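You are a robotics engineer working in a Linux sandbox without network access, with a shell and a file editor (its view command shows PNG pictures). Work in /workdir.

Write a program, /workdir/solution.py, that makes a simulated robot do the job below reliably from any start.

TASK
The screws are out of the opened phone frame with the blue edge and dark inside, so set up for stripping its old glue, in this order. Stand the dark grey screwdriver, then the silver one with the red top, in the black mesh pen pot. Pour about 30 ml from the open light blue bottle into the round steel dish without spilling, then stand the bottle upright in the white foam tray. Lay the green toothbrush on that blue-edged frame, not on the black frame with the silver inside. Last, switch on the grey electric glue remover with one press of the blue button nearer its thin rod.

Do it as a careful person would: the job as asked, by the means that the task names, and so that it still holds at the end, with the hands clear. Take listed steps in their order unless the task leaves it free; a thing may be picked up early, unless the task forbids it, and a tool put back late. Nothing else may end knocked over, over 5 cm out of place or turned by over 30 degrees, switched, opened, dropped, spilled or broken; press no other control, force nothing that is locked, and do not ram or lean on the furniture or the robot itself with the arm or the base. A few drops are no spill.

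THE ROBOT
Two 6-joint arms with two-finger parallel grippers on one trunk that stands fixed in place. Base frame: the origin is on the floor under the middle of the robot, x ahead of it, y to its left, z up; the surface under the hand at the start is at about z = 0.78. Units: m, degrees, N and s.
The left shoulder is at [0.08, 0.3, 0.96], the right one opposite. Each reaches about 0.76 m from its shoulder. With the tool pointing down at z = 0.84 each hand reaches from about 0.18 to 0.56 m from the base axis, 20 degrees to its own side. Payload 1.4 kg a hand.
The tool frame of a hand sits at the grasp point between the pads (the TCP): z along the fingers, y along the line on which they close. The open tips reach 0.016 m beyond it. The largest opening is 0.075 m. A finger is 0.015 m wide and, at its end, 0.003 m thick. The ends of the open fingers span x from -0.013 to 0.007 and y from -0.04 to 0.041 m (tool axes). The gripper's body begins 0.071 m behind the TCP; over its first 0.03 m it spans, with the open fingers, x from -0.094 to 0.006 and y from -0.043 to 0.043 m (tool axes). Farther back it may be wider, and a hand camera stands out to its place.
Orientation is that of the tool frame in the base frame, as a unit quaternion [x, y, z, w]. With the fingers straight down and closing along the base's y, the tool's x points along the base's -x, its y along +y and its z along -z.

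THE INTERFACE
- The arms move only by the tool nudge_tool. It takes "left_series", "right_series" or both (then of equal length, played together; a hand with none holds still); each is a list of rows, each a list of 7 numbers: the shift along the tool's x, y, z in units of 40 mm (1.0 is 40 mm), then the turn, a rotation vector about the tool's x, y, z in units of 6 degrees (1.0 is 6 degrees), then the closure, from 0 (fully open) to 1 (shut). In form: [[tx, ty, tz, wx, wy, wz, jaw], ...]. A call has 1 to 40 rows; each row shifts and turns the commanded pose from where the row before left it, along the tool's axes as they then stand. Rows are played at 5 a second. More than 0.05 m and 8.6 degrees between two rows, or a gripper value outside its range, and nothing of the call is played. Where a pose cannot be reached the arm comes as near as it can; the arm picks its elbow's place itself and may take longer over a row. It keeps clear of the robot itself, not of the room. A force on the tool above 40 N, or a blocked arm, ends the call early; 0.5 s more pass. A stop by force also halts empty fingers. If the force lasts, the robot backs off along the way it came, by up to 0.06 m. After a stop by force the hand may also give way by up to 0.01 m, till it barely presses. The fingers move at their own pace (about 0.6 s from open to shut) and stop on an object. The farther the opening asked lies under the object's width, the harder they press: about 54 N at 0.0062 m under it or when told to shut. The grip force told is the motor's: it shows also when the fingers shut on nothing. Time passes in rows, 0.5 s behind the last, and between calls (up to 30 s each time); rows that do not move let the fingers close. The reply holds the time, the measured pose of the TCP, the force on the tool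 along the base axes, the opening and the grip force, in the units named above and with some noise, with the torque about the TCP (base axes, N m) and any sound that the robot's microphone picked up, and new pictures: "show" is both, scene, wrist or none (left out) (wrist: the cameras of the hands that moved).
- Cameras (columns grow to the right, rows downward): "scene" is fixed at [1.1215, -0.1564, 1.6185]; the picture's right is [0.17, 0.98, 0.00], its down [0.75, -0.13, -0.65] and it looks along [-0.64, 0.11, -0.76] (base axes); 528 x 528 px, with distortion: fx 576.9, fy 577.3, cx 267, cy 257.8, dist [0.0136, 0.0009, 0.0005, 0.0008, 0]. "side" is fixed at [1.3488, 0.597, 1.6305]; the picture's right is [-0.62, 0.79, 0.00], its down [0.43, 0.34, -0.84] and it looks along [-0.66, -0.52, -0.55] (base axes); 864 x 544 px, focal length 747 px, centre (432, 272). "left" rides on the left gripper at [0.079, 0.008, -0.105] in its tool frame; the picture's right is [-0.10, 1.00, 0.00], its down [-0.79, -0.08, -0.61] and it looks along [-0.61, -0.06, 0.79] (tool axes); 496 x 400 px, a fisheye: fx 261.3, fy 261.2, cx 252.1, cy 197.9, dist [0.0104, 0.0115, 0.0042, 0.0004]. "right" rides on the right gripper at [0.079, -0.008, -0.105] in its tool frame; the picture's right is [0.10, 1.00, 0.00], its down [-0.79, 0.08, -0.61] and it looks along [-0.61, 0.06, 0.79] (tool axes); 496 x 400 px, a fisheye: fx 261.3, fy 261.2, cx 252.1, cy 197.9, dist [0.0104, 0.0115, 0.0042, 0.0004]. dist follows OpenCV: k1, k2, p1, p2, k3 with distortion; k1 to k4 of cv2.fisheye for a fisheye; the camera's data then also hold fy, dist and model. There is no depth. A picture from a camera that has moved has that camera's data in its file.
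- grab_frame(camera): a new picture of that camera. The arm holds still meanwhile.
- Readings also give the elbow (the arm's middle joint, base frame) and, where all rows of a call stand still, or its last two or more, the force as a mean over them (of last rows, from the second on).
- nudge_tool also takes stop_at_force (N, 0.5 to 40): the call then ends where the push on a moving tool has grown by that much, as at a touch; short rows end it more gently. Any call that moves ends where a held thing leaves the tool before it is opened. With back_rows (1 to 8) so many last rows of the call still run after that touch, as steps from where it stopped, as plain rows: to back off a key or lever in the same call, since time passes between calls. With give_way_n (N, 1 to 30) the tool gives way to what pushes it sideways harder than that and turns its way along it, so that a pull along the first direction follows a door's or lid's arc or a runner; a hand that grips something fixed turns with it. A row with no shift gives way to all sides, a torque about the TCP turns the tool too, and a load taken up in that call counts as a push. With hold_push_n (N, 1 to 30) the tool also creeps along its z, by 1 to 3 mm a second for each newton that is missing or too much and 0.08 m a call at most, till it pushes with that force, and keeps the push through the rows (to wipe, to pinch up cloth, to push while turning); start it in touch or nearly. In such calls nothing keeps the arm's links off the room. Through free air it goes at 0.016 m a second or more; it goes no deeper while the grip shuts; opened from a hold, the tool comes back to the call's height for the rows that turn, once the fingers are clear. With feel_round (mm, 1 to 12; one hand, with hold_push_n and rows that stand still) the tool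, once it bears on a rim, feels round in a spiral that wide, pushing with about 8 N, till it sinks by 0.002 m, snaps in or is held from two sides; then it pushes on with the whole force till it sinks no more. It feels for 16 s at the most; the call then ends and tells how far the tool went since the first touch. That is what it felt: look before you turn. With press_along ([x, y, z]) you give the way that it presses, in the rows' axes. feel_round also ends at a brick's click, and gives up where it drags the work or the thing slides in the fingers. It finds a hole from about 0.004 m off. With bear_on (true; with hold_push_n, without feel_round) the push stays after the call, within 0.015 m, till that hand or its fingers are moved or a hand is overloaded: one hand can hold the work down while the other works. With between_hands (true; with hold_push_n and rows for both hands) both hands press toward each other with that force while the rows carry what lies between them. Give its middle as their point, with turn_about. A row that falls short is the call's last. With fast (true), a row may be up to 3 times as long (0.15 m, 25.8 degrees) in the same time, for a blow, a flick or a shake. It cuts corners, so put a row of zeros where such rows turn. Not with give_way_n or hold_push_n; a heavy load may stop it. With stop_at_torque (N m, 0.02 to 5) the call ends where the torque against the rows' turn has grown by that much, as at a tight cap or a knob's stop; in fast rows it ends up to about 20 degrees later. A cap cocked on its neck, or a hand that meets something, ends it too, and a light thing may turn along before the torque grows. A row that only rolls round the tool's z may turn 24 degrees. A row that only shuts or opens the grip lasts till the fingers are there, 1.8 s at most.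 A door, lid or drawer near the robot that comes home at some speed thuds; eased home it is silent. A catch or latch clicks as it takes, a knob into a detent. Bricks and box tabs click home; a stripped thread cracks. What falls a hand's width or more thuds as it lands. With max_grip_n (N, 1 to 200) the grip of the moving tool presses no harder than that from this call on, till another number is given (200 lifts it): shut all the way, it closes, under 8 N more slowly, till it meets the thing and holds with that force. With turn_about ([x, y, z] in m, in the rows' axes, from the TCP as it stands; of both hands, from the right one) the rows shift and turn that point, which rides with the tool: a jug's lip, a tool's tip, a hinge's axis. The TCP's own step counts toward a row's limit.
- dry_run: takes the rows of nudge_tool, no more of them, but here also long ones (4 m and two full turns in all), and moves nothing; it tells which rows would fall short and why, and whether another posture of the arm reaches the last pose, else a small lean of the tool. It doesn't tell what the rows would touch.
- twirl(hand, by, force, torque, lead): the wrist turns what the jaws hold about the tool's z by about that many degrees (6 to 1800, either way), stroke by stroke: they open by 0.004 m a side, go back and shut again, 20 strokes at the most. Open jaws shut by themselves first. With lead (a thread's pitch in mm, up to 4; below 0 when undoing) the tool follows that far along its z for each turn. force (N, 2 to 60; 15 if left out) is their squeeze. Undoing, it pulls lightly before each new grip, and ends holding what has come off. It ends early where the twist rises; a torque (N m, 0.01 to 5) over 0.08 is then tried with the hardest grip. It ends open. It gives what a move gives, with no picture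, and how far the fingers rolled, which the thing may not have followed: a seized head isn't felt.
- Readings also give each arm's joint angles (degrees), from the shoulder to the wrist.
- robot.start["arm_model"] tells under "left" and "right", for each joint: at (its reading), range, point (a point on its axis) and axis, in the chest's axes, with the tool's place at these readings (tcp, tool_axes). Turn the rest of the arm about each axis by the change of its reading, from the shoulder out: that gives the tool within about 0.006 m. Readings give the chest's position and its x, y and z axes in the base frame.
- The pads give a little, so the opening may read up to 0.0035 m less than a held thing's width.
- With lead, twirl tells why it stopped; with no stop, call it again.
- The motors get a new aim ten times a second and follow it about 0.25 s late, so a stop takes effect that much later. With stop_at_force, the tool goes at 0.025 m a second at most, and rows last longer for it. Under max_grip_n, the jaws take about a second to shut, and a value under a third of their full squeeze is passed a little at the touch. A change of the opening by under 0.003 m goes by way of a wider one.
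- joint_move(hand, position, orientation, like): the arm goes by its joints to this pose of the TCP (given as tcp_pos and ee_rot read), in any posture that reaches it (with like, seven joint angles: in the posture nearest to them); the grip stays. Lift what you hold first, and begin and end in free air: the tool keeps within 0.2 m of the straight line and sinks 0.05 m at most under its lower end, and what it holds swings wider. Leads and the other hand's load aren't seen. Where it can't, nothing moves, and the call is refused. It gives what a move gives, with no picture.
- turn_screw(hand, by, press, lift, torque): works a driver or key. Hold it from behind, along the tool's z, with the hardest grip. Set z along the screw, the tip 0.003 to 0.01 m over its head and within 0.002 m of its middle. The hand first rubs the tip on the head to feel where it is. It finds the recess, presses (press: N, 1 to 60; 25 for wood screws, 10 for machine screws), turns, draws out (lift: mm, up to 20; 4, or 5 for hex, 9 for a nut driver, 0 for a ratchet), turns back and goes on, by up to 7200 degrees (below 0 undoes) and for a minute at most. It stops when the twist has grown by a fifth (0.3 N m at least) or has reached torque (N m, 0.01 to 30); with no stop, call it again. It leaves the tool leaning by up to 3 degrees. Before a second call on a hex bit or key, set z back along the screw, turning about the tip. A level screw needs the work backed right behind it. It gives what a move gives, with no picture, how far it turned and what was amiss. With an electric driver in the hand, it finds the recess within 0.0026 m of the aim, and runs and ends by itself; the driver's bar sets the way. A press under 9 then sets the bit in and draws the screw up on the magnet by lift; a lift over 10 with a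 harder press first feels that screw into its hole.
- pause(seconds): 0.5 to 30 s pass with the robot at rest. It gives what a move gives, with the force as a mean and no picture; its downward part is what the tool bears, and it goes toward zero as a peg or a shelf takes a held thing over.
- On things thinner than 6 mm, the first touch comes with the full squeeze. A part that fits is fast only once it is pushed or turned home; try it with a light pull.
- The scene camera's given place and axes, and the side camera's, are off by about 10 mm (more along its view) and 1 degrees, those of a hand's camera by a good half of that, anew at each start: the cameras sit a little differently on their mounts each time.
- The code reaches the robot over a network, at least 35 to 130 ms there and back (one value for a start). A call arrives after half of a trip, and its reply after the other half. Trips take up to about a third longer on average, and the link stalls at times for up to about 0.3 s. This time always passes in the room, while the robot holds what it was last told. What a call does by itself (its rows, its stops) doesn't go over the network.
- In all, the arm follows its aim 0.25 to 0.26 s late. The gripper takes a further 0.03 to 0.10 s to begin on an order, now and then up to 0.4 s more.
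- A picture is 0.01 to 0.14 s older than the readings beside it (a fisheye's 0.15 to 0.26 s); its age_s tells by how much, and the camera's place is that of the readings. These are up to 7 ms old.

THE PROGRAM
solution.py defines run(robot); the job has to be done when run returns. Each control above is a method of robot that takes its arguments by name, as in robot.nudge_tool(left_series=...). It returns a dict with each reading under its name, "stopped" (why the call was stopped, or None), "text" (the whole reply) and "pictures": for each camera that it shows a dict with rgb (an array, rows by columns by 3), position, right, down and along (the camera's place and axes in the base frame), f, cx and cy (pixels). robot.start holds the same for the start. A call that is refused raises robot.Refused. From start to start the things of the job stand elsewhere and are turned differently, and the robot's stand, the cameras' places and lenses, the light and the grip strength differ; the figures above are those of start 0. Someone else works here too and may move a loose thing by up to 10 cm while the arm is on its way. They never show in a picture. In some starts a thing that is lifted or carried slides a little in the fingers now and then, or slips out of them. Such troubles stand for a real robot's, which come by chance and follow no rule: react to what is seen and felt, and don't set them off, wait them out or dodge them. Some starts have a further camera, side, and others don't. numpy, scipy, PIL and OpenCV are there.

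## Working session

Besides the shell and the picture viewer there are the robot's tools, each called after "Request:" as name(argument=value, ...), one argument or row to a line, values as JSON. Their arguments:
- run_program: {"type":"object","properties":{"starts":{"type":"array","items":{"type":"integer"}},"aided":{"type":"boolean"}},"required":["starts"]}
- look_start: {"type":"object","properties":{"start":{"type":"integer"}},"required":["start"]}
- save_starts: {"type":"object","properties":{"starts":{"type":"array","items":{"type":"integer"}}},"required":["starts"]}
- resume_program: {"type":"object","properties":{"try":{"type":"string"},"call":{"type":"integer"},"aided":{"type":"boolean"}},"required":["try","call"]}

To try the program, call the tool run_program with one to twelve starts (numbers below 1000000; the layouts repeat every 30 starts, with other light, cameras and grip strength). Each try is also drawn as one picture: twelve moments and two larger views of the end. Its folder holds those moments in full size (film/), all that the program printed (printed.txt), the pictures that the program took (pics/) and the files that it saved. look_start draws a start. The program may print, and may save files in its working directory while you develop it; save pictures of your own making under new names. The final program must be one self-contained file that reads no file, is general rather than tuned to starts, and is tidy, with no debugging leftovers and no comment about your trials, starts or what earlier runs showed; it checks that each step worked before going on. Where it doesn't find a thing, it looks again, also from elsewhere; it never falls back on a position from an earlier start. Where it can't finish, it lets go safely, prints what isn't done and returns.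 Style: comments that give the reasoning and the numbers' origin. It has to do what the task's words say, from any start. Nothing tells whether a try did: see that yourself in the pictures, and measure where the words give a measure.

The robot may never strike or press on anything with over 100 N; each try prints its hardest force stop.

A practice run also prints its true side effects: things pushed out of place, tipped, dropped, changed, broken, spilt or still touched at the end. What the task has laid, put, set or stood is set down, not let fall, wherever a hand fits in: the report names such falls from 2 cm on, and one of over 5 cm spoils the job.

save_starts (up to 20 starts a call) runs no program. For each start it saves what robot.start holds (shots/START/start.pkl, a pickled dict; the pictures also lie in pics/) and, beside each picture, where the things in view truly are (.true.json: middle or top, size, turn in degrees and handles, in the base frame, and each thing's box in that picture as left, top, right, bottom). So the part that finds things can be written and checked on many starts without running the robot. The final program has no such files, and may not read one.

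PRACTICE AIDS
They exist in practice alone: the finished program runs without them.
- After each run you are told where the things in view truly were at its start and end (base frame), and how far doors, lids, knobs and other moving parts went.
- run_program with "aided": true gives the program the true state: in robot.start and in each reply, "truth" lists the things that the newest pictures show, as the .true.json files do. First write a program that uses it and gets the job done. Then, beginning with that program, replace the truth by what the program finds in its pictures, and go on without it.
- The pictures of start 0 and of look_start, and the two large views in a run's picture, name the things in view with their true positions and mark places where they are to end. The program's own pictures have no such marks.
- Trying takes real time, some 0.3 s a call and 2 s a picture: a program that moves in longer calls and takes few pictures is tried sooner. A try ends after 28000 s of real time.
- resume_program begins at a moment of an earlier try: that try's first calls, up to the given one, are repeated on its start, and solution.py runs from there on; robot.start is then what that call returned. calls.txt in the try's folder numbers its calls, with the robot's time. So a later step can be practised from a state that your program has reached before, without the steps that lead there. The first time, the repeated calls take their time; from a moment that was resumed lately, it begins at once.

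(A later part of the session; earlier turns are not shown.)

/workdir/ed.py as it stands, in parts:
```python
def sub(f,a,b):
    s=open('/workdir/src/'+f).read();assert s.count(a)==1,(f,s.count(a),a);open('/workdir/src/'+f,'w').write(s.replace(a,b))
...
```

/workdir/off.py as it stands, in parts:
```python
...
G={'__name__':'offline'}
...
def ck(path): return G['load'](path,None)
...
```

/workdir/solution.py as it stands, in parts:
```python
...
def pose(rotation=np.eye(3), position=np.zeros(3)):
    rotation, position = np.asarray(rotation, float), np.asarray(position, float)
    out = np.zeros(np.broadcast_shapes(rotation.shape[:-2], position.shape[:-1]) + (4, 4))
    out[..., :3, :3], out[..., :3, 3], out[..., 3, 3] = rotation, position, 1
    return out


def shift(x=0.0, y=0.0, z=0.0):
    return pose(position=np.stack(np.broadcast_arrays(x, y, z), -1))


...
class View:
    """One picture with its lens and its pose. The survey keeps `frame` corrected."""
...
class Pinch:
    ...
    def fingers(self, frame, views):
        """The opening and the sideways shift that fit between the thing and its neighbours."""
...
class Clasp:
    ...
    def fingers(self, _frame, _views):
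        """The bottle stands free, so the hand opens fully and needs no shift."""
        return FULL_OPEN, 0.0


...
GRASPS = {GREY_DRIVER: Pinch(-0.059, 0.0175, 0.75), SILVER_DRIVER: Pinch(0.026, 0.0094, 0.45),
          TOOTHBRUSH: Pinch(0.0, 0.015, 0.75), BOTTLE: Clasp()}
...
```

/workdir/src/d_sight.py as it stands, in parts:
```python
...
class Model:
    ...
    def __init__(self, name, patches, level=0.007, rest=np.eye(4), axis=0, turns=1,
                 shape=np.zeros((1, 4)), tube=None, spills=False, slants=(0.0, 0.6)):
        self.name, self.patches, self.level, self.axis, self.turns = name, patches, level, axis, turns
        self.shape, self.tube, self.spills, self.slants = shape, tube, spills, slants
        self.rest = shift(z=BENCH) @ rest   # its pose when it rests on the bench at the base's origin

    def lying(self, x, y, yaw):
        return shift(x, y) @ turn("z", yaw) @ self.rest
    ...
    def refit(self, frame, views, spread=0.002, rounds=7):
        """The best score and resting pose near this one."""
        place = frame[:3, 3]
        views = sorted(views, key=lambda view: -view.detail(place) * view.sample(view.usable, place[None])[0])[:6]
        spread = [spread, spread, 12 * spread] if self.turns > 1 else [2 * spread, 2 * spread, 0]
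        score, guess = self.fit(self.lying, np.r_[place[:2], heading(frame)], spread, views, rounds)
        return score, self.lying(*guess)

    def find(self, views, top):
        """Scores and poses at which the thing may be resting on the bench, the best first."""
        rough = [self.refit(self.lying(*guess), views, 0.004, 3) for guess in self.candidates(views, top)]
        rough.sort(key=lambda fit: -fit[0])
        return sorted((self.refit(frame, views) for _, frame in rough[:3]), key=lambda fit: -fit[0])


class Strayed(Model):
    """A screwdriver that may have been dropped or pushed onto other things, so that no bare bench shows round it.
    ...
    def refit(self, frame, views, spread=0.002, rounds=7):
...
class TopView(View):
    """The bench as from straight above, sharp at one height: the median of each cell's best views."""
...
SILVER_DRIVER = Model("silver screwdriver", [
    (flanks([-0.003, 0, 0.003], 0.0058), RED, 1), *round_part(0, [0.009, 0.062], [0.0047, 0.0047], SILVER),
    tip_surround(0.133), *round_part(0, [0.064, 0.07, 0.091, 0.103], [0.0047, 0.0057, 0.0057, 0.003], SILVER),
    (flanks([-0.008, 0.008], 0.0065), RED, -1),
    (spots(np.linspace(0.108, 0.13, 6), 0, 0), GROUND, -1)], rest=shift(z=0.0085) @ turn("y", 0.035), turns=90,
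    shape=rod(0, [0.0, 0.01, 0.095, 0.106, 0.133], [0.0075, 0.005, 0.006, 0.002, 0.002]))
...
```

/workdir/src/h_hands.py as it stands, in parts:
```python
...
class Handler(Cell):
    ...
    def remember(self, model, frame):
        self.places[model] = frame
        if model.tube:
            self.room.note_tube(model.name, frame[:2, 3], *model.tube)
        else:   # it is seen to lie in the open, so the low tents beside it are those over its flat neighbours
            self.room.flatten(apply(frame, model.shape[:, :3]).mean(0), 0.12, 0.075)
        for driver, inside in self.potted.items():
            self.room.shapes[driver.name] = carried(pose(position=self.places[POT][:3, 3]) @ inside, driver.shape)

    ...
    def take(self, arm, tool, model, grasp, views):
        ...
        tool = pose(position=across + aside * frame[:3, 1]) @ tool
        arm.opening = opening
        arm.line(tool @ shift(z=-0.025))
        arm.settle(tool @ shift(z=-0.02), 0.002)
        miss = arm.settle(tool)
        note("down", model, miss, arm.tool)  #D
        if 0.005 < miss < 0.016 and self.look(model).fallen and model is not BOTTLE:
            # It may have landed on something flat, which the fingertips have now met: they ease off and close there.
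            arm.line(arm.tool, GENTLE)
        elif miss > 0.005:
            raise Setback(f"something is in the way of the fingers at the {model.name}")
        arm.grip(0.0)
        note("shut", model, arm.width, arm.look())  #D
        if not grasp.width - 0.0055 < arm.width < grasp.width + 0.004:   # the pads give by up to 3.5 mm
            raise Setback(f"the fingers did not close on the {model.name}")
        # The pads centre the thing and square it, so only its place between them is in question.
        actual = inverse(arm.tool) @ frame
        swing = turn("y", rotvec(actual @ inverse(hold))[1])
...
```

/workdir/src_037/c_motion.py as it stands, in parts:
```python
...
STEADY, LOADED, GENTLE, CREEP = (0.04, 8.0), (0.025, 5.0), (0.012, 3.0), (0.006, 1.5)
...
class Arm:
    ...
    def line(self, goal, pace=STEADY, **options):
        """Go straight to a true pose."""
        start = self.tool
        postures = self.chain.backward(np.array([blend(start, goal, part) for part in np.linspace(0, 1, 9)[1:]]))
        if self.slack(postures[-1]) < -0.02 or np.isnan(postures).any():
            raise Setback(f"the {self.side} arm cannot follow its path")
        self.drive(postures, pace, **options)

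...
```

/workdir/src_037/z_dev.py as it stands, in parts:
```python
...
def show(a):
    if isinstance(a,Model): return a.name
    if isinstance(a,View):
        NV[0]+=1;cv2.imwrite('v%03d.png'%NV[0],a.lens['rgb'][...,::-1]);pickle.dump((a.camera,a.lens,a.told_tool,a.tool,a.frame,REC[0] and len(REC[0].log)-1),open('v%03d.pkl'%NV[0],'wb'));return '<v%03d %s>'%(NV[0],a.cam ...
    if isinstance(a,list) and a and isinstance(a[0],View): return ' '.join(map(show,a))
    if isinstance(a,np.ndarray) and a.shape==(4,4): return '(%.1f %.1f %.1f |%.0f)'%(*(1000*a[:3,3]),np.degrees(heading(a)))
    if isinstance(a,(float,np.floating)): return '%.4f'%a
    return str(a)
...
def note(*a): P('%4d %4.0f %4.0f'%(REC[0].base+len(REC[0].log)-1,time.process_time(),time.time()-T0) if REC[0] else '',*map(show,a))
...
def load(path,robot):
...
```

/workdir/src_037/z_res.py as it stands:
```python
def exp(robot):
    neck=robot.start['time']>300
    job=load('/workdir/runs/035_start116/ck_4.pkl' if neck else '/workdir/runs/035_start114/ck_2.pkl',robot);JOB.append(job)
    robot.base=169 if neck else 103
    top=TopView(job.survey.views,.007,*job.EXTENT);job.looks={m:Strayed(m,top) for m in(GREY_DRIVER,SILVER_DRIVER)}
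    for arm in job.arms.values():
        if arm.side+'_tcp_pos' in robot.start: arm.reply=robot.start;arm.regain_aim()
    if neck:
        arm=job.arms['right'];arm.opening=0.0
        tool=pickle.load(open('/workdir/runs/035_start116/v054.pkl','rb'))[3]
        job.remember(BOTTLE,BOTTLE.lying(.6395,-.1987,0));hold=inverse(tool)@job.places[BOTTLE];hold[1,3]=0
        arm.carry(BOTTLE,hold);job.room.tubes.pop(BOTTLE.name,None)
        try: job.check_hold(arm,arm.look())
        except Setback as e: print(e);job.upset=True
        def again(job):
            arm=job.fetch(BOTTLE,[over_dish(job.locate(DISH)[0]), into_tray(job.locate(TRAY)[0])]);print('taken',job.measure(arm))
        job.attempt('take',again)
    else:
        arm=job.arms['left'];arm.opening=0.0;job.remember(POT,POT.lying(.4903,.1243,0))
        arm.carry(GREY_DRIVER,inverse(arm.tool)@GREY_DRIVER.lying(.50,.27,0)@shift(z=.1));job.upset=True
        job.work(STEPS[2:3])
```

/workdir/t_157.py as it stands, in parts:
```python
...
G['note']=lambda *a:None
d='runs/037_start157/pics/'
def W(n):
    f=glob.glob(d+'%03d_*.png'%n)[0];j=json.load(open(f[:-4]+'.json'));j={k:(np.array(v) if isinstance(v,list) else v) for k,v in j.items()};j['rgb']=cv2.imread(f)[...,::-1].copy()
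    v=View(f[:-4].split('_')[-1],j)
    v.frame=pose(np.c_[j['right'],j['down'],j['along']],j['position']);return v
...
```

```bash
cd /workdir && PYTHONPATH=. python3 - <<'E'
from ed import *
sub('d_sight.py','''   # its pose when it rests on the bench at the base's origin
''','''   # its pose when it rests on the bench at the base's origin
        self.fallen = False   # whether it has slipped out of the fingers, and so may lie on anything
''')
sub('h_hands.py','''            arm.line(arm.tool, GENTLE)
        elif''','''            arm.line(shift(z=0.001) @ arm.tool, GENTLE)
        elif''')
E
./build.sh; grep -c "note(\|#D" solution.py; awk 'length>120' solution.py | wc -l; diff final_037.py solution.py; grep -n "def drive" -A24 src/c_motion.py
cat > t_157b.py <<'E'
from off import *
import json,glob
G['note']=lambda *a:None
d='runs/037_start157/pics/'
def W(n):
    f=glob.glob(d+'%03d_*.png'%n)[0];j=json.load(open(f[:-4]+'.json'));j={k:(np.array(v) if isinstance(v,list) else v) for k,v in j.items()};j['rgb']=cv2.imread(f)[...,::-1].copy()
    v=View(f[:-4].split('_')[-1],j)
    v.frame=pose(np.c_[j['right'],j['down'],j['along']],j['position']);return v
job=ck('runs/035_start114/ck_2.pkl');top=TopView(job.survey.views,.007,*job.EXTENT);top.grid=top.grid+[0,-.05,0];F_=Strayed(SILVER_DRIVER,top);F_.fallen=True
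for n in (165,203):
    v=W(n)
    t=TopView([v],.015,(.5,0),(.75,.3));r=F_.find([v],t)[:1]
    for s,f in r:
        print(n,round(s,3),show(f)); s2,f2=F_.refit(f,[v,v],.004); print('  ',round(s2,3),show(f2),GRASPS[SILVER_DRIVER].fingers(f2,[v]),GRASPS[SILVER_DRIVER].fingers(shift(z=.011)@f2,[v]))
E
timeout 100 python3 t_157b.py
```

```text
0
0
1001a1002
>         self.fallen = False   # whether it has slipped out of the fingers, and so may lie on anything
1120c1121
<         if plain[0] > 0.75:   # which takes bare bench all round
---
>         if plain[0] > 0.75 and not self.fallen:   # that takes bare bench all round, or something as pale
1128c1129,1131
<         lifts = [apply(frame, ends)[:, 2] - apply(self.rest, ends)[:, 2]] + [(0.01, 0), (0, 0.01)] * (len(views) > 1)
---
>         lifts = [apply(frame, ends)[:, 2] - apply(self.rest, ends)[:, 2]]
>         if len(views) > 1:
>             lifts += [(0.01, 0), (0, 0.01), (0.01, 0.01)]
1583a1587
>             bare |= (frame @ shift(x=self.along))[2, 3] > BENCH + 0.012   # then it lies on top of its neighbours
1936c1940,1943
<         if miss > 0.005:
---
>         if 0.005 < miss < 0.016 and self.look(model).fallen and model is not BOTTLE:
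>             # It may have landed on something flat, which the fingertips have now met: they ease off and close there.
>             arm.line(shift(z=0.001) @ arm.tool, GENTLE)
>         elif miss > 0.005:
2031a2039
>                 self.look(model).fallen = True
287:    def drive(self, postures, pace=STEADY, **options):
288-        self.send(self.aims(postures, pace), **options)
289-
290-    def allowed(self, postures):
291-        """Whether the robot's own check against meeting itself passes this path."""
292-        aims = self.aims(postures, STEADY)
293-        aims = aims[np.unique(np.linspace(0, len(aims) - 1, 40).astype(int))]
294-        return not any("fall short" in key for key in self.robot.dry_run(**self.rows(aims)))
295-
296-    def line(self, goal, pace=STEADY, **options):
297-        """Go straight to a true pose."""
298-        start = self.tool
299-        postures = self.chain.backward(np.array([blend(start, goal, part) for part in np.linspace(0, 1, 9)[1:]]))
300-        if self.slack(postures[-1]) < -0.02 or np.isnan(postures).any():
301-            raise Setback(f"the {self.side} arm cannot follow its path")
302-        self.drive(postures, pace, **options)
303-
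304-    def settle(self, goal, within=0.001):
305-        """The soft joints stop some millimetres short; aim beyond the goal until the hand is there."""
306-        wanted, offsets = self.chain.backward(goal), self.survey.offsets[self.side]
307-        for _ in range(5):
308-            aim = self.chain.backward(self.aim) + 0.85 * (wanted - self.chain.backward(self.tool))
309-            # Friction and sag make up 13 mm and 2.2 degrees at most; a longer lead would be pressing on something.
310-            pressing = not alike(self.chain.forward(aim), self.chain.forward(wanted - offsets), 0.016, 0.05)
311-            if pressing or apart(self.tool, goal) < within:
165 0.967 (543.6 289.5 788.5 |-149)
   0.955 (543.5 289.6 789.1 |-149) (np.float64(0.021400000000000002), np.float64(0.003)) (np.float64(0.0274), np.float64(0.0))
203 0.82 (681.0 112.0 788.5 |174)
   0.828 (681.4 112.0 788.5 |174) (np.float64(0.0154), np.float64(0.0)) (np.float64(0.0274), np.float64(0.0))
```

```bash
cd /workdir && cp solution.py final_038.py && cp -r src src_038 && free -m | head -2 && ps aux --sort=-rss | head -4 | cut -c1-150
```

```text
               total        used        free      shared  buff/cache   available
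Mem:            3984         385        3244          13         628        3598
USER       PID %CPU %MEM    VSZ   RSS TTY      STAT START   TIME COMMAND
root         1  0.5  0.3  67484 15508 ?        S<Ll Dec23   7:14 /process_api --firecracker-init --addr 0.0.0.0:2024 --max-ws-buffer-size 32768 --bloc
agent     5940  0.0  0.1   7112  4220 ?        R    13:32   0:00 ps aux --sort=-rss
```

Request:
run_program(
  starts=[158,159,160,161,162,163,164,165],
  aided=false,
)

```text
start 158: the program ran to its end; ended at 739 s after 351 calls; force stops 0; side effects: none; picture: runs/038_start158/film.png
truly, at the start (base frame, m): grey precision screwdriver middle [0.395, 0.164, 0.787], turned 125.0 degrees; pen pot middle [0.466, 0.009, 0.829], turned 8.0 degrees; silver precision screwdriver middle [0.486, 0.262, 0.786], turned -148.0 degrees; alcohol bottle middle [0.614, -0.291, 0.841], turned 3.0 degrees; steel screw dish middle [0.64, -0.17, 0.792], turned -90.0 degrees; foam screen tray top [0.72, -0.32, 0.784], turned -90.0 degrees; cleaning toothbrush middle [0.528, 0.168, 0.786], turned -56.0 degrees; blue phone frame middle [0.448, -0.13, 0.786], turned -123.0 degrees; glue remover power button middle [0.454, -0.221, 0.807], slid to -0.0 (shut 0.0, open 0.002); glue remover speed button middle [0.413, -0.223, 0.807], slid to -0.0 (shut 0.0, open 0.002); electric glue remover middle [0.421, -0.223, 0.794], turned 3.0 degrees; black phone frame middle [0.433, -0.394, 0.784], turned -90.0 degrees; phone middle [0.445, 0.41, 0.784], turned -82.0 degrees; screen glue tube middle [0.517, 0.316, 0.79], turned -138.0 degrees; peeled screen film middle [0.511, -0.313, 0.78], its own corners [[0.436, -0.267, 0.78], [0.428, -0.333, 0.78], [0.588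, -0.365, 0.78], [0.591, -0.293, 0.781]], 100% lying open; silver screwdriver swivel top middle [0.544, 0.297, 0.789], turned to -0.0 degrees (shut 0.0, open 360.0)
truly, at the end (base frame, m): grey precision screwdriver middle [0.501, 0.1, 0.832], turned 178.0 degrees; pen pot middle [0.492, 0.096, 0.829], turned 9.0 degrees; silver precision screwdriver middle [0.489, 0.099, 0.837], turned -115.0 degrees; alcohol bottle middle [0.718, -0.292, 0.845], turned 43.0 degrees; steel screw dish middle [0.64, -0.17, 0.792], turned -90.0 degrees; foam screen tray top [0.72, -0.32, 0.784], turned -90.0 degrees; cleaning toothbrush middle [0.528, 0.168, 0.786], turned -56.0 degrees; blue phone frame middle [0.448, -0.13, 0.786], turned -123.0 degrees; glue remover power button middle [0.454, -0.221, 0.807], slid to -0.0 (shut 0.0, open 0.002); contact cleaner spray button middle [0.446, -0.497, 1.021], slid to -0.0 (shut 0.0, open 0.002); contact cleaner can middle [0.446, -0.497, 0.896], turned 154.0 degrees; silver screwdriver swivel top middle [0.506, 0.134, 0.893], turned to -2.8 degrees (shut 0.0, open 360.0); glue remover speed button middle [0.413, -0.223, 0.807], slid to -0.0 (shut 0.0, open 0.002); electric glue remover middle [0.421, -0.222, 0.794], turned 3.0 degrees; black phone frame middle [0.433, -0.394, 0.784], turned -90.0 degrees; grey screwdriver swivel top middle [0.527, 0.099, 0.886], turned to -0.9 degrees (shut 0.0, open 360.0)
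truly, parts that move: glue remover power button slides from 0 (shut) to 2 (open) mm: -0 at the start, -0 to 1.5 on the way, -0 at the end; glue remover speed button slides from 0 (shut) to 2 (open) mm: -0 at the start, -0 to -0 on the way, -0 at the end; silver screwdriver swivel top turns from 0 (shut) to 360 (open) degrees: -0 at the start, -3.1 to -0 on the way, -2.8 at the end; glue remover rod turns from 0 (shut) to 360 (open) degrees: 0 at the start, 0 to 24266.5 on the way, 24266.5 at the end; contact cleaner spray button slides from 0 (shut) to 2 (open) mm: -0 at the start, -0 to -0 on the way, -0 at the end; grey screwdriver swivel top turns from 0 (shut) to 360 (open) degrees: -0 at the start, -1 to -0 on the way, -0.9 at the end; screen heater dial turns from 0 (shut) to 180 (open) degrees: 0 at the start, 0 to 0 on the way, 0 at the end; tweezers spring leg turns from 0 (shut) to 3 (open) degrees: -0 at the start, -0 to -0 on the way, -0 at the end
The dish holds about 34 ml.
Could not lay the toothbrush on the blue-edged frame: no hand can take the green toothbrush to its place.
Could not lay the toothbrush on the blue-edged frame: no hand can take the green toothbrush to its place.
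Could not lay the toothbrush on the blue-edged frame: no hand can take the green toothbrush to its place.
Could not lay the toothbrush on the blue-edged frame: no hand can take the green toothbrush to its place.
Could not lay the toothbrush on the blue-edged frame: no hand can take the green toothbrush to its place.
Done: get to know the bench
Done: find the things
Done: stand the dark grey screwdriver in the pen pot
Done: stand the silver screwdriver in the pen pot
Done: pour 30 ml into the steel dish
Done: stand the bottle in the foam tray
Not done: lay the toothbrush on the blue-edged frame
Done: switch on the glue remover

start 159: the program ran to its end; ended at 589 s after 306 calls; force stops 0; side effects: none; picture: runs/038_start159/film.png
truly, at the start (base frame, m): grey precision screwdriver middle [0.395, 0.214, 0.787], turned 125.0 degrees; pen pot middle [0.458, 0.067, 0.829], turned 65.0 degrees; silver precision screwdriver middle [0.486, 0.312, 0.786], turned -148.0 degrees; alcohol bottle middle [0.589, -0.369, 0.841], turned -174.0 degrees; steel screw dish middle [0.601, -0.137, 0.792], turned -91.0 degrees; foam screen tray top [0.72, -0.27, 0.784], turned -90.0 degrees; cleaning toothbrush middle [0.528, 0.218, 0.786], turned -56.0 degrees; blue phone frame middle [0.448, -0.08, 0.786], turned -123.0 degrees; glue remover power button middle [0.454, -0.171, 0.807], slid to -0.0 (shut 0.0, open 0.002); black phone frame middle [0.433, -0.344, 0.784], turned -90.0 degrees; glue remover speed button middle [0.413, -0.173, 0.807], slid to -0.0 (shut 0.0, open 0.002); contact cleaner can middle [0.446, -0.447, 0.896], turned 154.0 degrees; peeled screen film middle [0.511, -0.263, 0.78], its own corners [[0.436, -0.217, 0.78],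 [0.428, -0.283, 0.78], [0.588, -0.315, 0.78], [0.591, -0.243, 0.781]], 100% lying open; electric glue remover middle [0.421, -0.172, 0.794], turned 3.0 degrees; screen glue tube middle [0.517, 0.366, 0.79], turned -138.0 degrees; grey screwdriver swivel top middle [0.429, 0.165, 0.789], turned to -0.0 degrees (shut 0.0, open 360.0)
truly, at the end (base frame, m): grey precision screwdriver middle [0.452, 0.071, 0.83], turned 100.0 degrees; pen pot middle [0.462, 0.066, 0.829], turned 63.0 degrees; silver precision screwdriver middle [0.466, 0.066, 0.837], turned 102.0 degrees; alcohol bottle middle [0.717, -0.285, 0.845], turned -126.0 degrees; steel screw dish middle [0.601, -0.137, 0.792], turned -91.0 degrees; foam screen tray top [0.72, -0.27, 0.784], turned -90.0 degrees; cleaning toothbrush middle [0.454, -0.085, 0.795], turned -37.0 degrees; blue phone frame middle [0.448, -0.08, 0.786], turned -123.0 degrees; glue remover power button middle [0.454, -0.171, 0.807], slid to -0.0 (shut 0.0, open 0.002); contact cleaner spray button middle [0.446, -0.447, 1.021], slid to -0.0 (shut 0.0, open 0.002); contact cleaner can middle [0.446, -0.447, 0.896], turned 154.0 degrees; glue remover speed button middle [0.413, -0.173, 0.807], slid to -0.0 (shut 0.0, open 0.002); black phone frame middle [0.433, -0.344, 0.784], turned -90.0 degrees; electric glue remover middle [0.421, -0.172, 0.794], turned 3.0 degrees; grey screwdriver swivel top middle [0.458, 0.04, 0.88], turned to 1.9 degrees (shut 0.0, open 360.0); peeled screen film middle [0.511, -0.263, 0.78], its own corners [[0.436, -0.217, 0.78], [0.428, -0.283, 0.78], [0.588, -0.315, 0.78], [0.591, -0.243, 0.781]], 100% lying open
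truly, parts that move: glue remover power button slides from 0 (shut) to 2 (open) mm: -0 at the start, -0 to 1.5 on the way, -0 at the end; glue remover speed button slides from 0 (shut) to 2 (open) mm: -0 at the start, -0 to -0 on the way, -0 at the end; grey screwdriver swivel top turns from 0 (shut) to 360 (open) degrees: -0 at the start, -0 to 1.9 on the way, 1.9 at the end; contact cleaner spray button slides from 0 (shut) to 2 (open) mm: -0 at the start, -0 to -0 on the way, -0 at the end; glue remover rod turns from 0 (shut) to 360 (open) degrees: -0.1 at the start, -0.1 to 27619.2 on the way, 27619.2 at the end; screen heater dial turns from 0 (shut) to 180 (open) degrees: 0 at the start, 0 to 0 on the way, 0 at the end; silver screwdriver swivel top turns from 0 (shut) to 360 (open) degrees: -0 at the start, -6.3 to -0 on the way, -6.3 at the end; tweezers spring leg turns from 0 (shut) to 3 (open) degrees: -0 at the start, -0 to -0 on the way, -0 at the end
The dish holds about 36 ml.
Done: get to know the bench
Done: find the things
Done: stand the dark grey screwdriver in the pen pot
Done: stand the silver screwdriver in the pen pot
Done: pour 30 ml into the steel dish
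Done: stand the bottle in the foam tray
Done: lay the toothbrush on the blue-edged frame
Done: switch on the glue remover

start 160: the program ran to its end; ended at 588 s after 305 calls; force stops 0; side effects: none; picture: runs/038_start160/film.png
truly, at the start (base frame, m): grey precision screwdriver middle [0.395, 0.214, 0.787], turned 125.0 degrees; pen pot middle [0.464, 0.07, 0.829], turned 83.0 degrees; silver precision screwdriver middle [0.486, 0.312, 0.786], turned -148.0 degrees; alcohol bottle middle [0.602, -0.368, 0.841], turned -2.0 degrees; steel screw dish middle [0.64, -0.12, 0.792], turned -90.0 degrees; foam screen tray top [0.72, -0.27, 0.784], turned -90.0 degrees; cleaning toothbrush middle [0.528, 0.218, 0.786], turned -56.0 degrees; blue phone frame middle [0.448, -0.08, 0.786], turned -123.0 degrees; glue remover power button middle [0.454, -0.171, 0.807], slid to -0.0 (shut 0.0, open 0.002); black phone frame middle [0.433, -0.344, 0.784], turned -90.0 degrees; glue remover speed button middle [0.413, -0.173, 0.807], slid to -0.0 (shut 0.0, open 0.002); contact cleaner can middle [0.446, -0.447, 0.896], turned 154.0 degrees; electric glue remover middle [0.421, -0.173, 0.794], turned 3.0 degrees; peeled screen film middle [0.511, -0.263, 0.78], its own corners [[0.436, -0.217, 0.78], [0.428, -0.283, 0.78], [0.588, -0.315, 0.78], [0.591, -0.243, 0.781]], 100% lying open; grey screwdriver swivel top middle [0.429, 0.165, 0.789], turned to -0.0 degrees (shut 0.0, open 360.0); screen glue tube middle [0.517, 0.366, 0.79], turned -138.0 degrees
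truly, at the end (base frame, m): grey precision screwdriver middle [0.466, 0.06, 0.833], turned 105.0 degrees; pen pot middle [0.466, 0.07, 0.829], turned 82.0 degrees; silver precision screwdriver middle [0.467, 0.079, 0.837], turned -179.0 degrees; alcohol bottle middle [0.726, -0.244, 0.845], turned 61.0 degrees; steel screw dish middle [0.64, -0.12, 0.792], turned -90.0 degrees; foam screen tray top [0.72, -0.27, 0.784], turned -90.0 degrees; cleaning toothbrush middle [0.452, -0.084, 0.795], turned -28.0 degrees; blue phone frame middle [0.448, -0.08, 0.786], turned -123.0 degrees; glue remover power button middle [0.454, -0.171, 0.807], slid to -0.0 (shut 0.0, open 0.002); contact cleaner spray button middle [0.446, -0.447, 1.021], slid to -0.0 (shut 0.0, open 0.002); contact cleaner can middle [0.446, -0.447, 0.896], turned 154.0 degrees; glue remover speed button middle [0.413, -0.173, 0.807], slid to -0.0 (shut 0.0, open 0.002); black phone frame middle [0.433, -0.344, 0.784], turned -90.0 degrees; electric glue remover middle [0.421, -0.172, 0.794], turned 3.0 degrees; silver screwdriver swivel top middle [0.506, 0.079, 0.894], turned to -3.8 degrees (shut 0.0, open 360.0); grey screwdriver swivel top middle [0.473, 0.036, 0.886], turned to 0.9 degrees (shut 0.0, open 360.0)
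truly, parts that move: glue remover power button slides from 0 (shut) to 2 (open) mm: -0 at the start, -0 to 1.4 on the way, -0 at the end; glue remover speed button slides from 0 (shut) to 2 (open) mm: -0 at the start, -0 to -0 on the way, -0 at the end; grey screwdriver swivel top turns from 0 (shut) to 360 (open) degrees: -0 at the start, -0 to 2.1 on the way, 0.9 at the end; glue remover rod turns from 0 (shut) to 360 (open) degrees: 0 at the start, 0 to 24230.8 on the way, 24230.8 at the end; contact cleaner spray button slides from 0 (shut) to 2 (open) mm: -0 at the start, -0 to -0 on the way, -0 at the end; screen heater switch turns from -9 (shut) to 9 (open) degrees: -9 at the start, -9 to -9 on the way, -9 at the end; screen heater dial turns from 0 (shut) to 180 (open) degrees: 0 at the start, 0 to 0 on the way, 0 at the end; silver screwdriver swivel top turns from 0 (shut) to 360 (open) degrees: -0 at the start, -3.8 to -0 on the way, -3.8 at the end
The dish holds about 30 ml.
Done: get to know the bench
Done: find the things
Done: stand the dark grey screwdriver in the pen pot
Done: stand the silver screwdriver in the pen pot
Done: pour 30 ml into the steel dish
Done: stand the bottle in the foam tray
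Done: lay the toothbrush on the blue-edged frame
Done: switch on the glue remover

start 161: the program ran to its end; ended at 775 s after 417 calls; force stops 0; side effects: none; picture: runs/038_start161/film.png
truly, at the start (base frame, m): grey precision screwdriver middle [0.395, 0.214, 0.787], turned 125.0 degrees; pen pot middle [0.455, 0.062, 0.829], turned 14.0 degrees; silver precision screwdriver middle [0.486, 0.312, 0.786], turned -148.0 degrees; alcohol bottle middle [0.619, -0.258, 0.841], turned 30.0 degrees; steel screw dish middle [0.64, -0.12, 0.792], turned -90.0 degrees; foam screen tray top [0.72, -0.27, 0.784], turned -90.0 degrees; cleaning toothbrush middle [0.528, 0.218, 0.786], turned -56.0 degrees; blue phone frame middle [0.448, -0.08, 0.786], turned -123.0 degrees; glue remover power button middle [0.454, -0.171, 0.807], slid to -0.0 (shut 0.0, open 0.002); black phone frame middle [0.433, -0.344, 0.784], turned -90.0 degrees; glue remover speed button middle [0.413, -0.173, 0.807], slid to -0.0 (shut 0.0, open 0.002); contact cleaner can middle [0.446, -0.447, 0.896], turned 154.0 degrees; electric glue remover middle [0.421, -0.173, 0.794], turned 3.0 degrees; peeled screen film middle [0.511, -0.263, 0.78], its own corners [[0.436, -0.217, 0.78], [0.428, -0.283, 0.78], [0.588, -0.315, 0.78], [0.591, -0.243, 0.781]], 100% lying open; grey screwdriver swivel top middle [0.429, 0.165, 0.789], turned to -0.0 degrees (shut 0.0, open 360.0); screen glue tube middle [0.517, 0.366, 0.79], turned -138.0 degrees
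truly, at the end (base frame, m): grey precision screwdriver middle [0.45, 0.056, 0.829], turned 179.0 degrees; pen pot middle [0.456, 0.062, 0.829], turned 14.0 degrees; silver precision screwdriver middle [0.461, 0.074, 0.838], turned 168.0 degrees; alcohol bottle middle [0.719, -0.245, 0.845], turned 50.0 degrees; steel screw dish middle [0.64, -0.12, 0.792], turned -90.0 degrees; foam screen tray top [0.72, -0.27, 0.784], turned -90.0 degrees; cleaning toothbrush middle [0.45, -0.083, 0.795], turned -28.0 degrees; blue phone frame middle [0.448, -0.08, 0.786], turned -123.0 degrees; glue remover power button middle [0.454, -0.172, 0.807], slid to -0.0 (shut 0.0, open 0.002); contact cleaner spray button middle [0.446, -0.447, 1.021], slid to -0.0 (shut 0.0, open 0.002); contact cleaner can middle [0.446, -0.447, 0.896], turned 154.0 degrees; glue remover speed button middle [0.412, -0.173, 0.807], slid to -0.0 (shut 0.0, open 0.002); electric glue remover middle [0.421, -0.173, 0.794], turned 2.0 degrees; black phone frame middle [0.433, -0.344, 0.784], turned -90.0 degrees; peeled screen film middle [0.512, -0.262, 0.78], its own corners [[0.438, -0.215, 0.78], [0.429, -0.28, 0.78], [0.588, -0.315, 0.78], [0.592, -0.244, 0.781]], 100% lying open; silver screwdriver swivel top middle [0.498, 0.066, 0.895], turned to -1.7 degrees (shut 0.0, open 360.0)
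truly, parts that move: glue remover power button slides from 0 (shut) to 2 (open) mm: -0 at the start, -0 to 1.5 on the way, -0 at the end; glue remover speed button slides from 0 (shut) to 2 (open) mm: -0 at the start, -0 to -0 on the way, -0 at the end; grey screwdriver swivel top turns from 0 (shut) to 360 (open) degrees: -0 at the start, -2.1 to 0.3 on the way, -2.1 at the end; glue remover rod turns from 0 (shut) to 360 (open) degrees: 0 at the start, 0 to 26351.8 on the way, 26351.8 at the end; contact cleaner spray button slides from 0 (shut) to 2 (open) mm: -0 at the start, -0 to -0 on the way, -0 at the end; silver screwdriver swivel top turns from 0 (shut) to 360 (open) degrees: -0 at the start, -2 to -0 on the way, -1.7 at the end; screen heater dial turns from 0 (shut) to 180 (open) degrees: 0 at the start, 0 to 0 on the way, 0 at the end; tweezers spring leg turns from 0 (shut) to 3 (open) degrees: -0 at the start, -0 to -0 on the way, -0 at the end
Could not stand the silver screwdriver in the pen pot: the right arm did not finish its move (held back).
The dish holds about 32 ml.
Could not switch on the glue remover: its display has not changed.
Done: get to know the bench
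Done: find the things
Done: stand the dark grey screwdriver in the pen pot
Done: stand the silver screwdriver in the pen pot
Done: pour 30 ml into the steel dish
Done: stand the bottle in the foam tray
Done: lay the toothbrush on the blue-edged frame
Done: switch on the glue remover

start 162: the program ran to its end; ended at 663 s after 357 calls; force stops 0; side effects: none; picture: runs/038_start162/film.png
truly, at the start (base frame, m): grey precision screwdriver middle [0.395, 0.264, 0.787], turned 125.0 degrees; pen pot middle [0.402, 0.152, 0.829], turned 20.0 degrees; silver precision screwdriver middle [0.486, 0.362, 0.786], turned -148.0 degrees; alcohol bottle middle [0.637, -0.219, 0.841], turned -11.0 degrees; steel screw dish middle [0.64, -0.07, 0.792], turned -90.0 degrees; foam screen tray top [0.72, -0.22, 0.784], turned -90.0 degrees; cleaning toothbrush middle [0.528, 0.268, 0.786], turned -56.0 degrees; blue phone frame middle [0.448, -0.03, 0.786], turned -123.0 degrees; glue remover power button middle [0.454, -0.121, 0.807], slid to -0.0 (shut 0.0, open 0.002); grey screwdriver swivel top middle [0.429, 0.215, 0.789], turned to -0.0 degrees (shut 0.0, open 360.0); black phone frame middle [0.433, -0.294, 0.784], turned -90.0 degrees; contact cleaner can middle [0.446, -0.397, 0.896], turned 154.0 degrees; screen glue tube middle [0.517, 0.416, 0.79], turned -138.0 degrees; silver screwdriver swivel top middle [0.544, 0.397, 0.789], turned to -0.0 degrees (shut 0.0, open 360.0); contact cleaner spray button middle [0.446, -0.397, 1.021], slid to -0.0 (shut 0.0, open 0.002); SIM card middle [0.584, 0.253, 0.781], turned -90.0 degrees
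truly, at the end (base frame, m): grey precision screwdriver middle [0.402, 0.158, 0.829], turned 127.0 degrees; pen pot middle [0.403, 0.151, 0.829], turned 20.0 degrees; silver precision screwdriver middle [0.397, 0.145, 0.837], turned 125.0 degrees; alcohol bottle middle [0.712, -0.192, 0.845], turned 24.0 degrees; steel screw dish middle [0.64, -0.07, 0.792], turned -90.0 degrees; foam screen tray top [0.72, -0.22, 0.784], turned -90.0 degrees; cleaning toothbrush middle [0.453, -0.033, 0.795], turned -29.0 degrees; blue phone frame middle [0.448, -0.03, 0.786], turned -123.0 degrees; glue remover power button middle [0.454, -0.121, 0.807], slid to -0.0 (shut 0.0, open 0.002); contact cleaner spray button middle [0.446, -0.397, 1.021], slid to -0.0 (shut 0.0, open 0.002); contact cleaner can middle [0.446, -0.397, 0.896], turned 154.0 degrees; grey screwdriver swivel top middle [0.422, 0.133, 0.879], turned to 4.9 degrees (shut 0.0, open 360.0); silver screwdriver swivel top middle [0.419, 0.113, 0.893], turned to -4.8 degrees (shut 0.0, open 360.0); black phone frame middle [0.433, -0.294, 0.784], turned -90.0 degrees; glue remover speed button middle [0.413, -0.123, 0.807], slid to -0.0 (shut 0.0, open 0.002); electric glue remover middle [0.421, -0.123, 0.794], turned 3.0 degrees
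truly, parts that move: glue remover power button slides from 0 (shut) to 2 (open) mm: -0 at the start, -0 to 1.3 on the way, -0 at the end; grey screwdriver swivel top turns from 0 (shut) to 360 (open) degrees: -0 at the start, -0 to 5.4 on the way, 4.9 at the end; silver screwdriver swivel top turns from 0 (shut) to 360 (open) degrees: -0 at the start, -4.8 to -0 on the way, -4.8 at the end; contact cleaner spray button slides from 0 (shut) to 2 (open) mm: -0 at the start, -0 to -0 on the way, -0 at the end; glue remover speed button slides from 0 (shut) to 2 (open) mm: -0 at the start, -0 to -0 on the way, -0 at the end; glue remover rod turns from 0 (shut) to 360 (open) degrees: 0 at the start, 0 to 29294 on the way, 29294 at the end; screen heater dial turns from 0 (shut) to 180 (open) degrees: 0 at the start, 0 to 0 on the way, 0 at the end; tweezers spring leg turns from 0 (shut) to 3 (open) degrees: -0 at the start, -0 to -0 on the way, -0 at the end
The dish holds about 32 ml.
Done: get to know the bench
Done: find the things
Done: stand the dark grey screwdriver in the pen pot
Done: stand the silver screwdriver in the pen pot
Done: pour 30 ml into the steel dish
Done: stand the bottle in the foam tray
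Done: lay the toothbrush on the blue-edged frame
Done: switch on the glue remover

start 163: the program ran to its end; ended at 755 s after 374 calls; force stops 0; side effects: none; picture: runs/038_start163/film.png
truly, at the start (base frame, m): grey precision screwdriver middle [0.345, 0.264, 0.787], turned 125.0 degrees; pen pot middle [0.34, 0.123, 0.829], turned -142.0 degrees; silver precision screwdriver middle [0.436, 0.362, 0.786], turned -148.0 degrees; alcohol bottle middle [0.585, -0.217, 0.841], turned -161.0 degrees; steel screw dish middle [0.59, -0.07, 0.792], turned -90.0 degrees; foam screen tray top [0.67, -0.22, 0.784], turned -90.0 degrees; cleaning toothbrush middle [0.478, 0.268, 0.786], turned -56.0 degrees; blue phone frame middle [0.398, -0.03, 0.786], turned -123.0 degrees; glue remover power button middle [0.404, -0.121, 0.807], slid to -0.0 (shut 0.0, open 0.002); alcohol bottle cap middle [0.53, -0.27, 0.788], turned -90.0 degrees; grey screwdriver swivel top middle [0.379, 0.215, 0.789], turned to -0.0 degrees (shut 0.0, open 360.0); peeled screen film middle [0.461, -0.213, 0.78], its own corners [[0.386, -0.167, 0.78], [0.378, -0.233, 0.78], [0.538, -0.265, 0.78], [0.541, -0.193, 0.781]], 100% lying open; opening pick middle [0.593, -0.269, 0.78], turned 60.0 degrees; opening pick middle [0.602, -0.309, 0.78], turned -70.0 degrees; contact cleaner can middle [0.396, -0.397, 0.896], turned 154.0 degrees; black phone frame middle [0.383, -0.294, 0.784], turned -90.0 degrees
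truly, at the end (base frame, m): grey precision screwdriver middle [0.386, 0.144, 0.833], turned 99.0 degrees; pen pot middle [0.386, 0.154, 0.829], turned -139.0 degrees; silver precision screwdriver middle [0.399, 0.148, 0.844], turned 68.0 degrees; alcohol bottle middle [0.667, -0.214, 0.845], turned 140.0 degrees; steel screw dish middle [0.59, -0.07, 0.792], turned -90.0 degrees; foam screen tray top [0.67, -0.22, 0.784], turned -90.0 degrees; cleaning toothbrush middle [0.396, -0.031, 0.795], turned -35.0 degrees; blue phone frame middle [0.398, -0.03, 0.786], turned -123.0 degrees; glue remover power button middle [0.404, -0.121, 0.807], slid to -0.0 (shut 0.0, open 0.002); contact cleaner spray button middle [0.396, -0.397, 1.021], slid to -0.0 (shut 0.0, open 0.002); contact cleaner can middle [0.396, -0.397, 0.896], turned 154.0 degrees; silver screwdriver swivel top middle [0.39, 0.126, 0.909], turned to -3.8 degrees (shut 0.0, open 360.0); grey screwdriver swivel top middle [0.39, 0.119, 0.886], turned to 1.4 degrees (shut 0.0, open 360.0); black phone frame middle [0.383, -0.294, 0.784], turned -90.0 degrees; glue remover speed button middle [0.363, -0.123, 0.807], slid to -0.0 (shut 0.0, open 0.002); electric glue remover middle [0.371, -0.122, 0.794], turned 3.0 degrees
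truly, parts that move: glue remover power button slides from 0 (shut) to 2 (open) mm: -0 at the start, -0 to 1.5 on the way, -0 at the end; grey screwdriver swivel top turns from 0 (shut) to 360 (open) degrees: -0 at the start, -0 to 2.5 on the way, 1.4 at the end; contact cleaner spray button slides from 0 (shut) to 2 (open) mm: -0 at the start, -0 to -0 on the way, -0 at the end; glue remover speed button slides from 0 (shut) to 2 (open) mm: -0 at the start, -0 to -0 on the way, -0 at the end; screen heater dial turns from 0 (shut) to 180 (open) degrees: 0 at the start, 0 to 0 on the way, 0 at the end; screen heater switch turns from -9 (shut) to 9 (open) degrees: -9 at the start, -9 to -9 on the way, -9 at the end; silver screwdriver swivel top turns from 0 (shut) to 360 (open) degrees: -0 at the start, -3.8 to -0 on the way, -3.8 at the end; glue remover rod turns from 0 (shut) to 360 (open) degrees: 0 at the start, 0 to 26741 on the way, 26741 at the end
The dish holds about 33 ml.
Done: get to know the bench
Done: find the things
Done: stand the dark grey screwdriver in the pen pot
Done: stand the silver screwdriver in the pen pot
Done: pour 30 ml into the steel dish
Done: stand the bottle in the foam tray
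Done: lay the toothbrush on the blue-edged frame
Done: switch on the glue remover

start 164: the program ran to its end; ended at 822 s after 431 calls; force stops 0; side effects: none; picture: runs/038_start164/film.png
truly, at the start (base frame, m): grey precision screwdriver middle [0.395, 0.164, 0.787], turned 125.0 degrees; pen pot middle [0.462, 0.027, 0.829], turned 85.0 degrees; silver precision screwdriver middle [0.486, 0.262, 0.786], turned -148.0 degrees; alcohol bottle middle [0.624, -0.321, 0.841], turned -12.0 degrees; steel screw dish middle [0.608, -0.178, 0.792], turned -86.0 degrees; foam screen tray top [0.72, -0.32, 0.784], turned -90.0 degrees; cleaning toothbrush middle [0.528, 0.168, 0.786], turned -56.0 degrees; blue phone frame middle [0.448, -0.13, 0.786], turned -123.0 degrees; glue remover power button middle [0.454, -0.221, 0.807], slid to -0.0 (shut 0.0, open 0.002); glue remover speed button middle [0.413, -0.223, 0.807], slid to -0.0 (shut 0.0, open 0.002); electric glue remover middle [0.421, -0.223, 0.794], turned 3.0 degrees; black phone frame middle [0.433, -0.394, 0.784], turned -90.0 degrees; screen glue tube middle [0.517, 0.316, 0.79], turned -138.0 degrees; phone middle [0.445, 0.41, 0.784], turned -82.0 degrees; peeled screen film middle [0.511, -0.313, 0.78], its own corners [[0.436, -0.267, 0.78], [0.428, -0.333, 0.78], [0.588, -0.365, 0.78], [0.591, -0.293, 0.781]], 100% lying open; silver screwdriver swivel top middle [0.544, 0.297, 0.789], turned to -0.0 degrees (shut 0.0, open 360.0)
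truly, at the end (base frame, m): grey precision screwdriver middle [0.465, 0.017, 0.832], turned 120.0 degrees; pen pot middle [0.462, 0.026, 0.829], turned 85.0 degrees; silver precision screwdriver middle [0.45, 0.018, 0.838], turned 117.0 degrees; alcohol bottle middle [0.721, -0.318, 0.845], turned 44.0 degrees; steel screw dish middle [0.608, -0.178, 0.792], turned -86.0 degrees; foam screen tray top [0.72, -0.32, 0.784], turned -90.0 degrees; cleaning toothbrush middle [0.452, -0.132, 0.795], turned -37.0 degrees; blue phone frame middle [0.448, -0.13, 0.786], turned -123.0 degrees; glue remover power button middle [0.454, -0.221, 0.807], slid to -0.0 (shut 0.0, open 0.002); contact cleaner spray button middle [0.446, -0.497, 1.021], slid to -0.0 (shut 0.0, open 0.002); glue remover speed button middle [0.413, -0.223, 0.807], slid to -0.0 (shut 0.0, open 0.002); contact cleaner can middle [0.446, -0.497, 0.896], turned 154.0 degrees; electric glue remover middle [0.421, -0.222, 0.794], turned 3.0 degrees; black phone frame middle [0.433, -0.394, 0.784], turned -90.0 degrees; phone middle [0.445, 0.41, 0.784], turned -82.0 degrees; screen glue tube middle [0.515, 0.319, 0.79], turned -140.0 degrees
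truly, parts that move: glue remover power button slides from 0 (shut) to 2 (open) mm: -0 at the start, -0 to 1.3 on the way, -0 at the end; glue remover speed button slides from 0 (shut) to 2 (open) mm: -0 at the start, -0 to -0 on the way, -0 at the end; silver screwdriver swivel top turns from 0 (shut) to 360 (open) degrees: -0 at the start, -2.8 to -0 on the way, -0.9 at the end; glue remover rod turns from 0 (shut) to 360 (open) degrees: 0 at the start, 0 to 25402 on the way, 25402 at the end; contact cleaner spray button slides from 0 (shut) to 2 (open) mm: -0 at the start, -0 to -0 on the way, -0 at the end; grey screwdriver swivel top turns from 0 (shut) to 360 (open) degrees: -0 at the start, -23.9 to -0 on the way, -23.9 at the end; screen heater dial turns from 0 (shut) to 180 (open) degrees: 0 at the start, 0 to 0 on the way, 0 at the end; tweezers spring leg turns from 0 (shut) to 3 (open) degrees: -0 at the start, -0 to -0 on the way, -0 at the end
Could not stand the dark grey screwdriver in the pen pot: the left arm did not finish its move (stopped in row 8 (left hand): the held thing left the tool; the commanded pose is now the measured one).
Could not pour 30 ml into the steel dish: the bottle has slid down in the fingers, and has to be taken anew.
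Could not pour 30 ml into the steel dish: the right arm did not finish its move (stopped in row 4 (right hand): the held thing left the tool; the commanded pose is now the measured one).
Could not pour 30 ml into the steel dish: the bottle has slipped, and hangs by its neck.
The dish holds about 28 ml.
Done: get to know the bench
Done: find the things
Done: stand the dark grey screwdriver in the pen pot
Done: stand the silver screwdriver in the pen pot
Done: pour 30 ml into the steel dish
Done: stand the bottle in the foam tray
Done: lay the toothbrush on the blue-edged frame
Done: switch on the glue remover

start 165: the program ran to its end; ended at 659 s after 350 calls; force stops 0; side effects: none; picture: runs/038_start165/film.png
truly, at the start (base frame, m): grey precision screwdriver middle [0.395, -0.163, 0.787], turned 80.0 degrees; pen pot middle [0.296, -0.271, 0.829], turned -20.0 degrees; silver precision screwdriver middle [0.528, -0.158, 0.786], turned 167.0 degrees; alcohol bottle middle [0.252, -0.626, 0.841], turned -44.0 degrees; steel screw dish middle [0.332, -0.573, 0.792], turned -135.0 degrees; foam screen tray top [0.283, -0.735, 0.784], turned -135.0 degrees; cleaning toothbrush middle [0.492, -0.255, 0.786], turned -101.0 degrees; blue phone frame middle [0.224, -0.406, 0.786], turned -169.0 degrees; glue remover power button middle [0.163, -0.471, 0.806], slid to -0.0 (shut 0.0, open 0.002); work mat middle [0.225, -0.424, 0.781], turned -135.0 degrees; grey screwdriver swivel top middle [0.385, -0.222, 0.789], turned to -0.0 degrees (shut 0.0, open 360.0); glue remover speed button middle [0.132, -0.443, 0.805], slid to -0.0 (shut 0.0, open 0.002); electric glue remover middle [0.139, -0.449, 0.793], turned -42.0 degrees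; glue remover rod middle [0.216, -0.517, 0.794], turned to 0.0 degrees (shut 0.0, open 360.0); tweezers spring leg middle [0.353, -0.489, 0.785], turned to -0.0 degrees (shut 0.0, open 3.0); steel tweezers middle [0.356, -0.488, 0.781], turned -164.0 degrees
truly, at the end (base frame, m): grey precision screwdriver middle [0.289, -0.271, 0.829], turned 133.0 degrees; pen pot middle [0.297, -0.272, 0.829], turned -20.0 degrees; silver precision screwdriver middle [0.307, -0.266, 0.838], turned 128.0 degrees; alcohol bottle middle [0.268, -0.752, 0.845], turned -51.0 degrees; steel screw dish middle [0.332, -0.573, 0.792], turned -135.0 degrees; foam screen tray top [0.283, -0.735, 0.784], turned -135.0 degrees; cleaning toothbrush middle [0.219, -0.404, 0.795], turned -74.0 degrees; blue phone frame middle [0.223, -0.406, 0.786], turned -169.0 degrees; glue remover power button middle [0.163, -0.471, 0.806], slid to -0.0 (shut 0.0, open 0.002); silver screwdriver swivel top middle [0.33, -0.295, 0.895], turned to -3.0 degrees (shut 0.0, open 360.0); grey screwdriver swivel top middle [0.311, -0.294, 0.879], turned to -16.2 degrees (shut 0.0, open 360.0); work mat middle [0.225, -0.424, 0.781], turned -135.0 degrees; electric glue remover middle [0.139, -0.449, 0.793], turned -42.0 degrees; glue remover rod middle [0.215, -0.517, 0.794], turned to 27737.2 degrees (shut 0.0, open 360.0); tweezers spring leg middle [0.353, -0.489, 0.785], turned to -0.0 degrees (shut 0.0, open 3.0); orange rubber band middle [0.44, -0.409, 0.782]
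truly, parts that move: glue remover power button slides from 0 (shut) to 2 (open) mm: -0 at the start, -0 to 0.9 on the way, -0 at the end; grey screwdriver swivel top turns from 0 (shut) to 360 (open) degrees: -0 at the start, -16.2 to 5.1 on the way, -16.2 at the end; glue remover speed button slides from 0 (shut) to 2 (open) mm: -0 at the start, -0 to -0 on the way, -0 at the end; glue remover rod turns from 0 (shut) to 360 (open) degrees: 0 at the start, 0 to 27737.2 on the way, 27737.2 at the end; tweezers spring leg turns from 0 (shut) to 3 (open) degrees: -0 at the start, -0 to -0 on the way, -0 at the end; screen heater dial turns from 0 (shut) to 180 (open) degrees: 0 at the start, 0 to 0 on the way, 0 at the end; screen heater switch turns from -9 (shut) to 9 (open) degrees: -9 at the start, -9 to -9 on the way, -9 at the end; silver screwdriver swivel top turns from 0 (shut) to 360 (open) degrees: -0 at the start, -3.8 to -0 on the way, -3 at the end
The dish holds about 31 ml.
Done: get to know the bench
Done: find the things
Done: stand the dark grey screwdriver in the pen pot
Done: stand the silver screwdriver in the pen pot
Done: pour 30 ml into the steel dish
Done: stand the bottle in the foam tray
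Done: lay the toothbrush on the blue-edged frame
Done: switch on the glue remover
```

```bash
cd /workdir && cmp solution.py final_038.py && grep -n "display has not changed" -B42 -A4 solution.py | cut -c1-150; tail -32 runs/038_start161/calls.txt | cut -c1-170; grep -il "sound\|click" runs/038_start161/*.txt
```

```text
2235-
2236-        options = []
2237-        for arm in self.arms.values():
2238-            self.park(arm)
2239-        for arm in self.arms.values():
2240-            def merit(numbers):
2241-                run = shift(z=np.array([0.05, -0.003])) @ tools(*numbers)[:, None]
2242-                return arm.merit([(run, 0.0, NOTHING, ())]) - 0.5 * np.hypot(*numbers[1:])
2243-            value, numbers = self.best_of(merit, [(-np.pi, np.pi), (-0.5, 0.5), (-0.3, 0.3)])
2244-            options.append((value, arm, tools(*numbers)))
2245-        value, arm, tool = max(options, key=lambda option: option[0])
2246-        if value < 0:
2247-            raise Setback("no hand can reach the power button")
2248-        arm.opening = 0.05
2249-        arm.travel(shift(z=0.05) @ tool)
2250-        self.check_neighbours(arm)
2251-        view = arm.look()
2252-        score, seen = BUTTONS.refit(frame, [view])
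2253-        if score < 0.6 or drift(seen, frame) > 0.008:
2254-            raise Setback("the glue remover is no longer where it was")
2255-        tool = pose(position=(seen - frame)[:3, 3] / 2) @ tool
2256-        arm.grip(0.0)
2257-        arm.line(shift(z=0.02) @ tool, GENTLE)
2258-        arm.settle(shift(z=0.012) @ tool, 0.002)
2259-        arm.settle(shift(z=0.006) @ tool)
2260-        # Down in small steps, never back, so that there is one press only. The soft joints
2261-        # give about 1 mm for each newton, so even the last step presses with under 15 N.
2262-        start = arm.aim
2263-        for depth in np.arange(0.002, 0.025, 0.002):
2264-            arm.send([shift(z=-depth) @ start])
2265-            if "click" in arm.reply.get("heard", ""):
2266-                self.clicked = True
2267-                break
2268-        arm.line(shift(z=0.05) @ tool, GENTLE)
2269-
2270-    def switch_on(self):
2271-        """One press only: a second one would switch it off again."""
2272-        off = self.shows_off()
2273-        if off and not self.clicked:
2274-            self.press(self.places[REMOVER])
2275-            off = self.shows_off()
2276-        if off:
2277:            raise Setback("its display has not changed")
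2278-
2279-    # -- the whole
2280-
2281-    def attempt(self, task, step):
386 734.1 s nudge_tool
387 737.6 s nudge_tool
388 741.0 s nudge_tool
389 741.1 s grab_frame
390 741.4 s grab_frame
391 742.7 s nudge_tool
392 743.8 s nudge_tool
393 745.0 s nudge_tool
394 746.1 s nudge_tool
395 746.9 s nudge_tool
396 747.8 s nudge_tool
397 748.6 s nudge_tool
398 749.5 s nudge_tool
399 750.4 s nudge_tool
400 751.2 s nudge_tool
401 752.0 s nudge_tool
402 752.9 s nudge_tool
403 753.7 s nudge_tool
404 754.6 s nudge_tool
405 755.4 s nudge_tool
406 756.2 s nudge_tool
407 757.1 s nudge_tool
408 757.9 s nudge_tool
409 758.8 s nudge_tool
410 760.6 s nudge_tool
411 763.5 s nudge_tool
412 764.3 s nudge_tool
413 767.9 s nudge_tool
414 768.7 s nudge_tool
415 770.8 s nudge_tool
416 772.4 s nudge_tool
417 774.5 s nudge_tool
```

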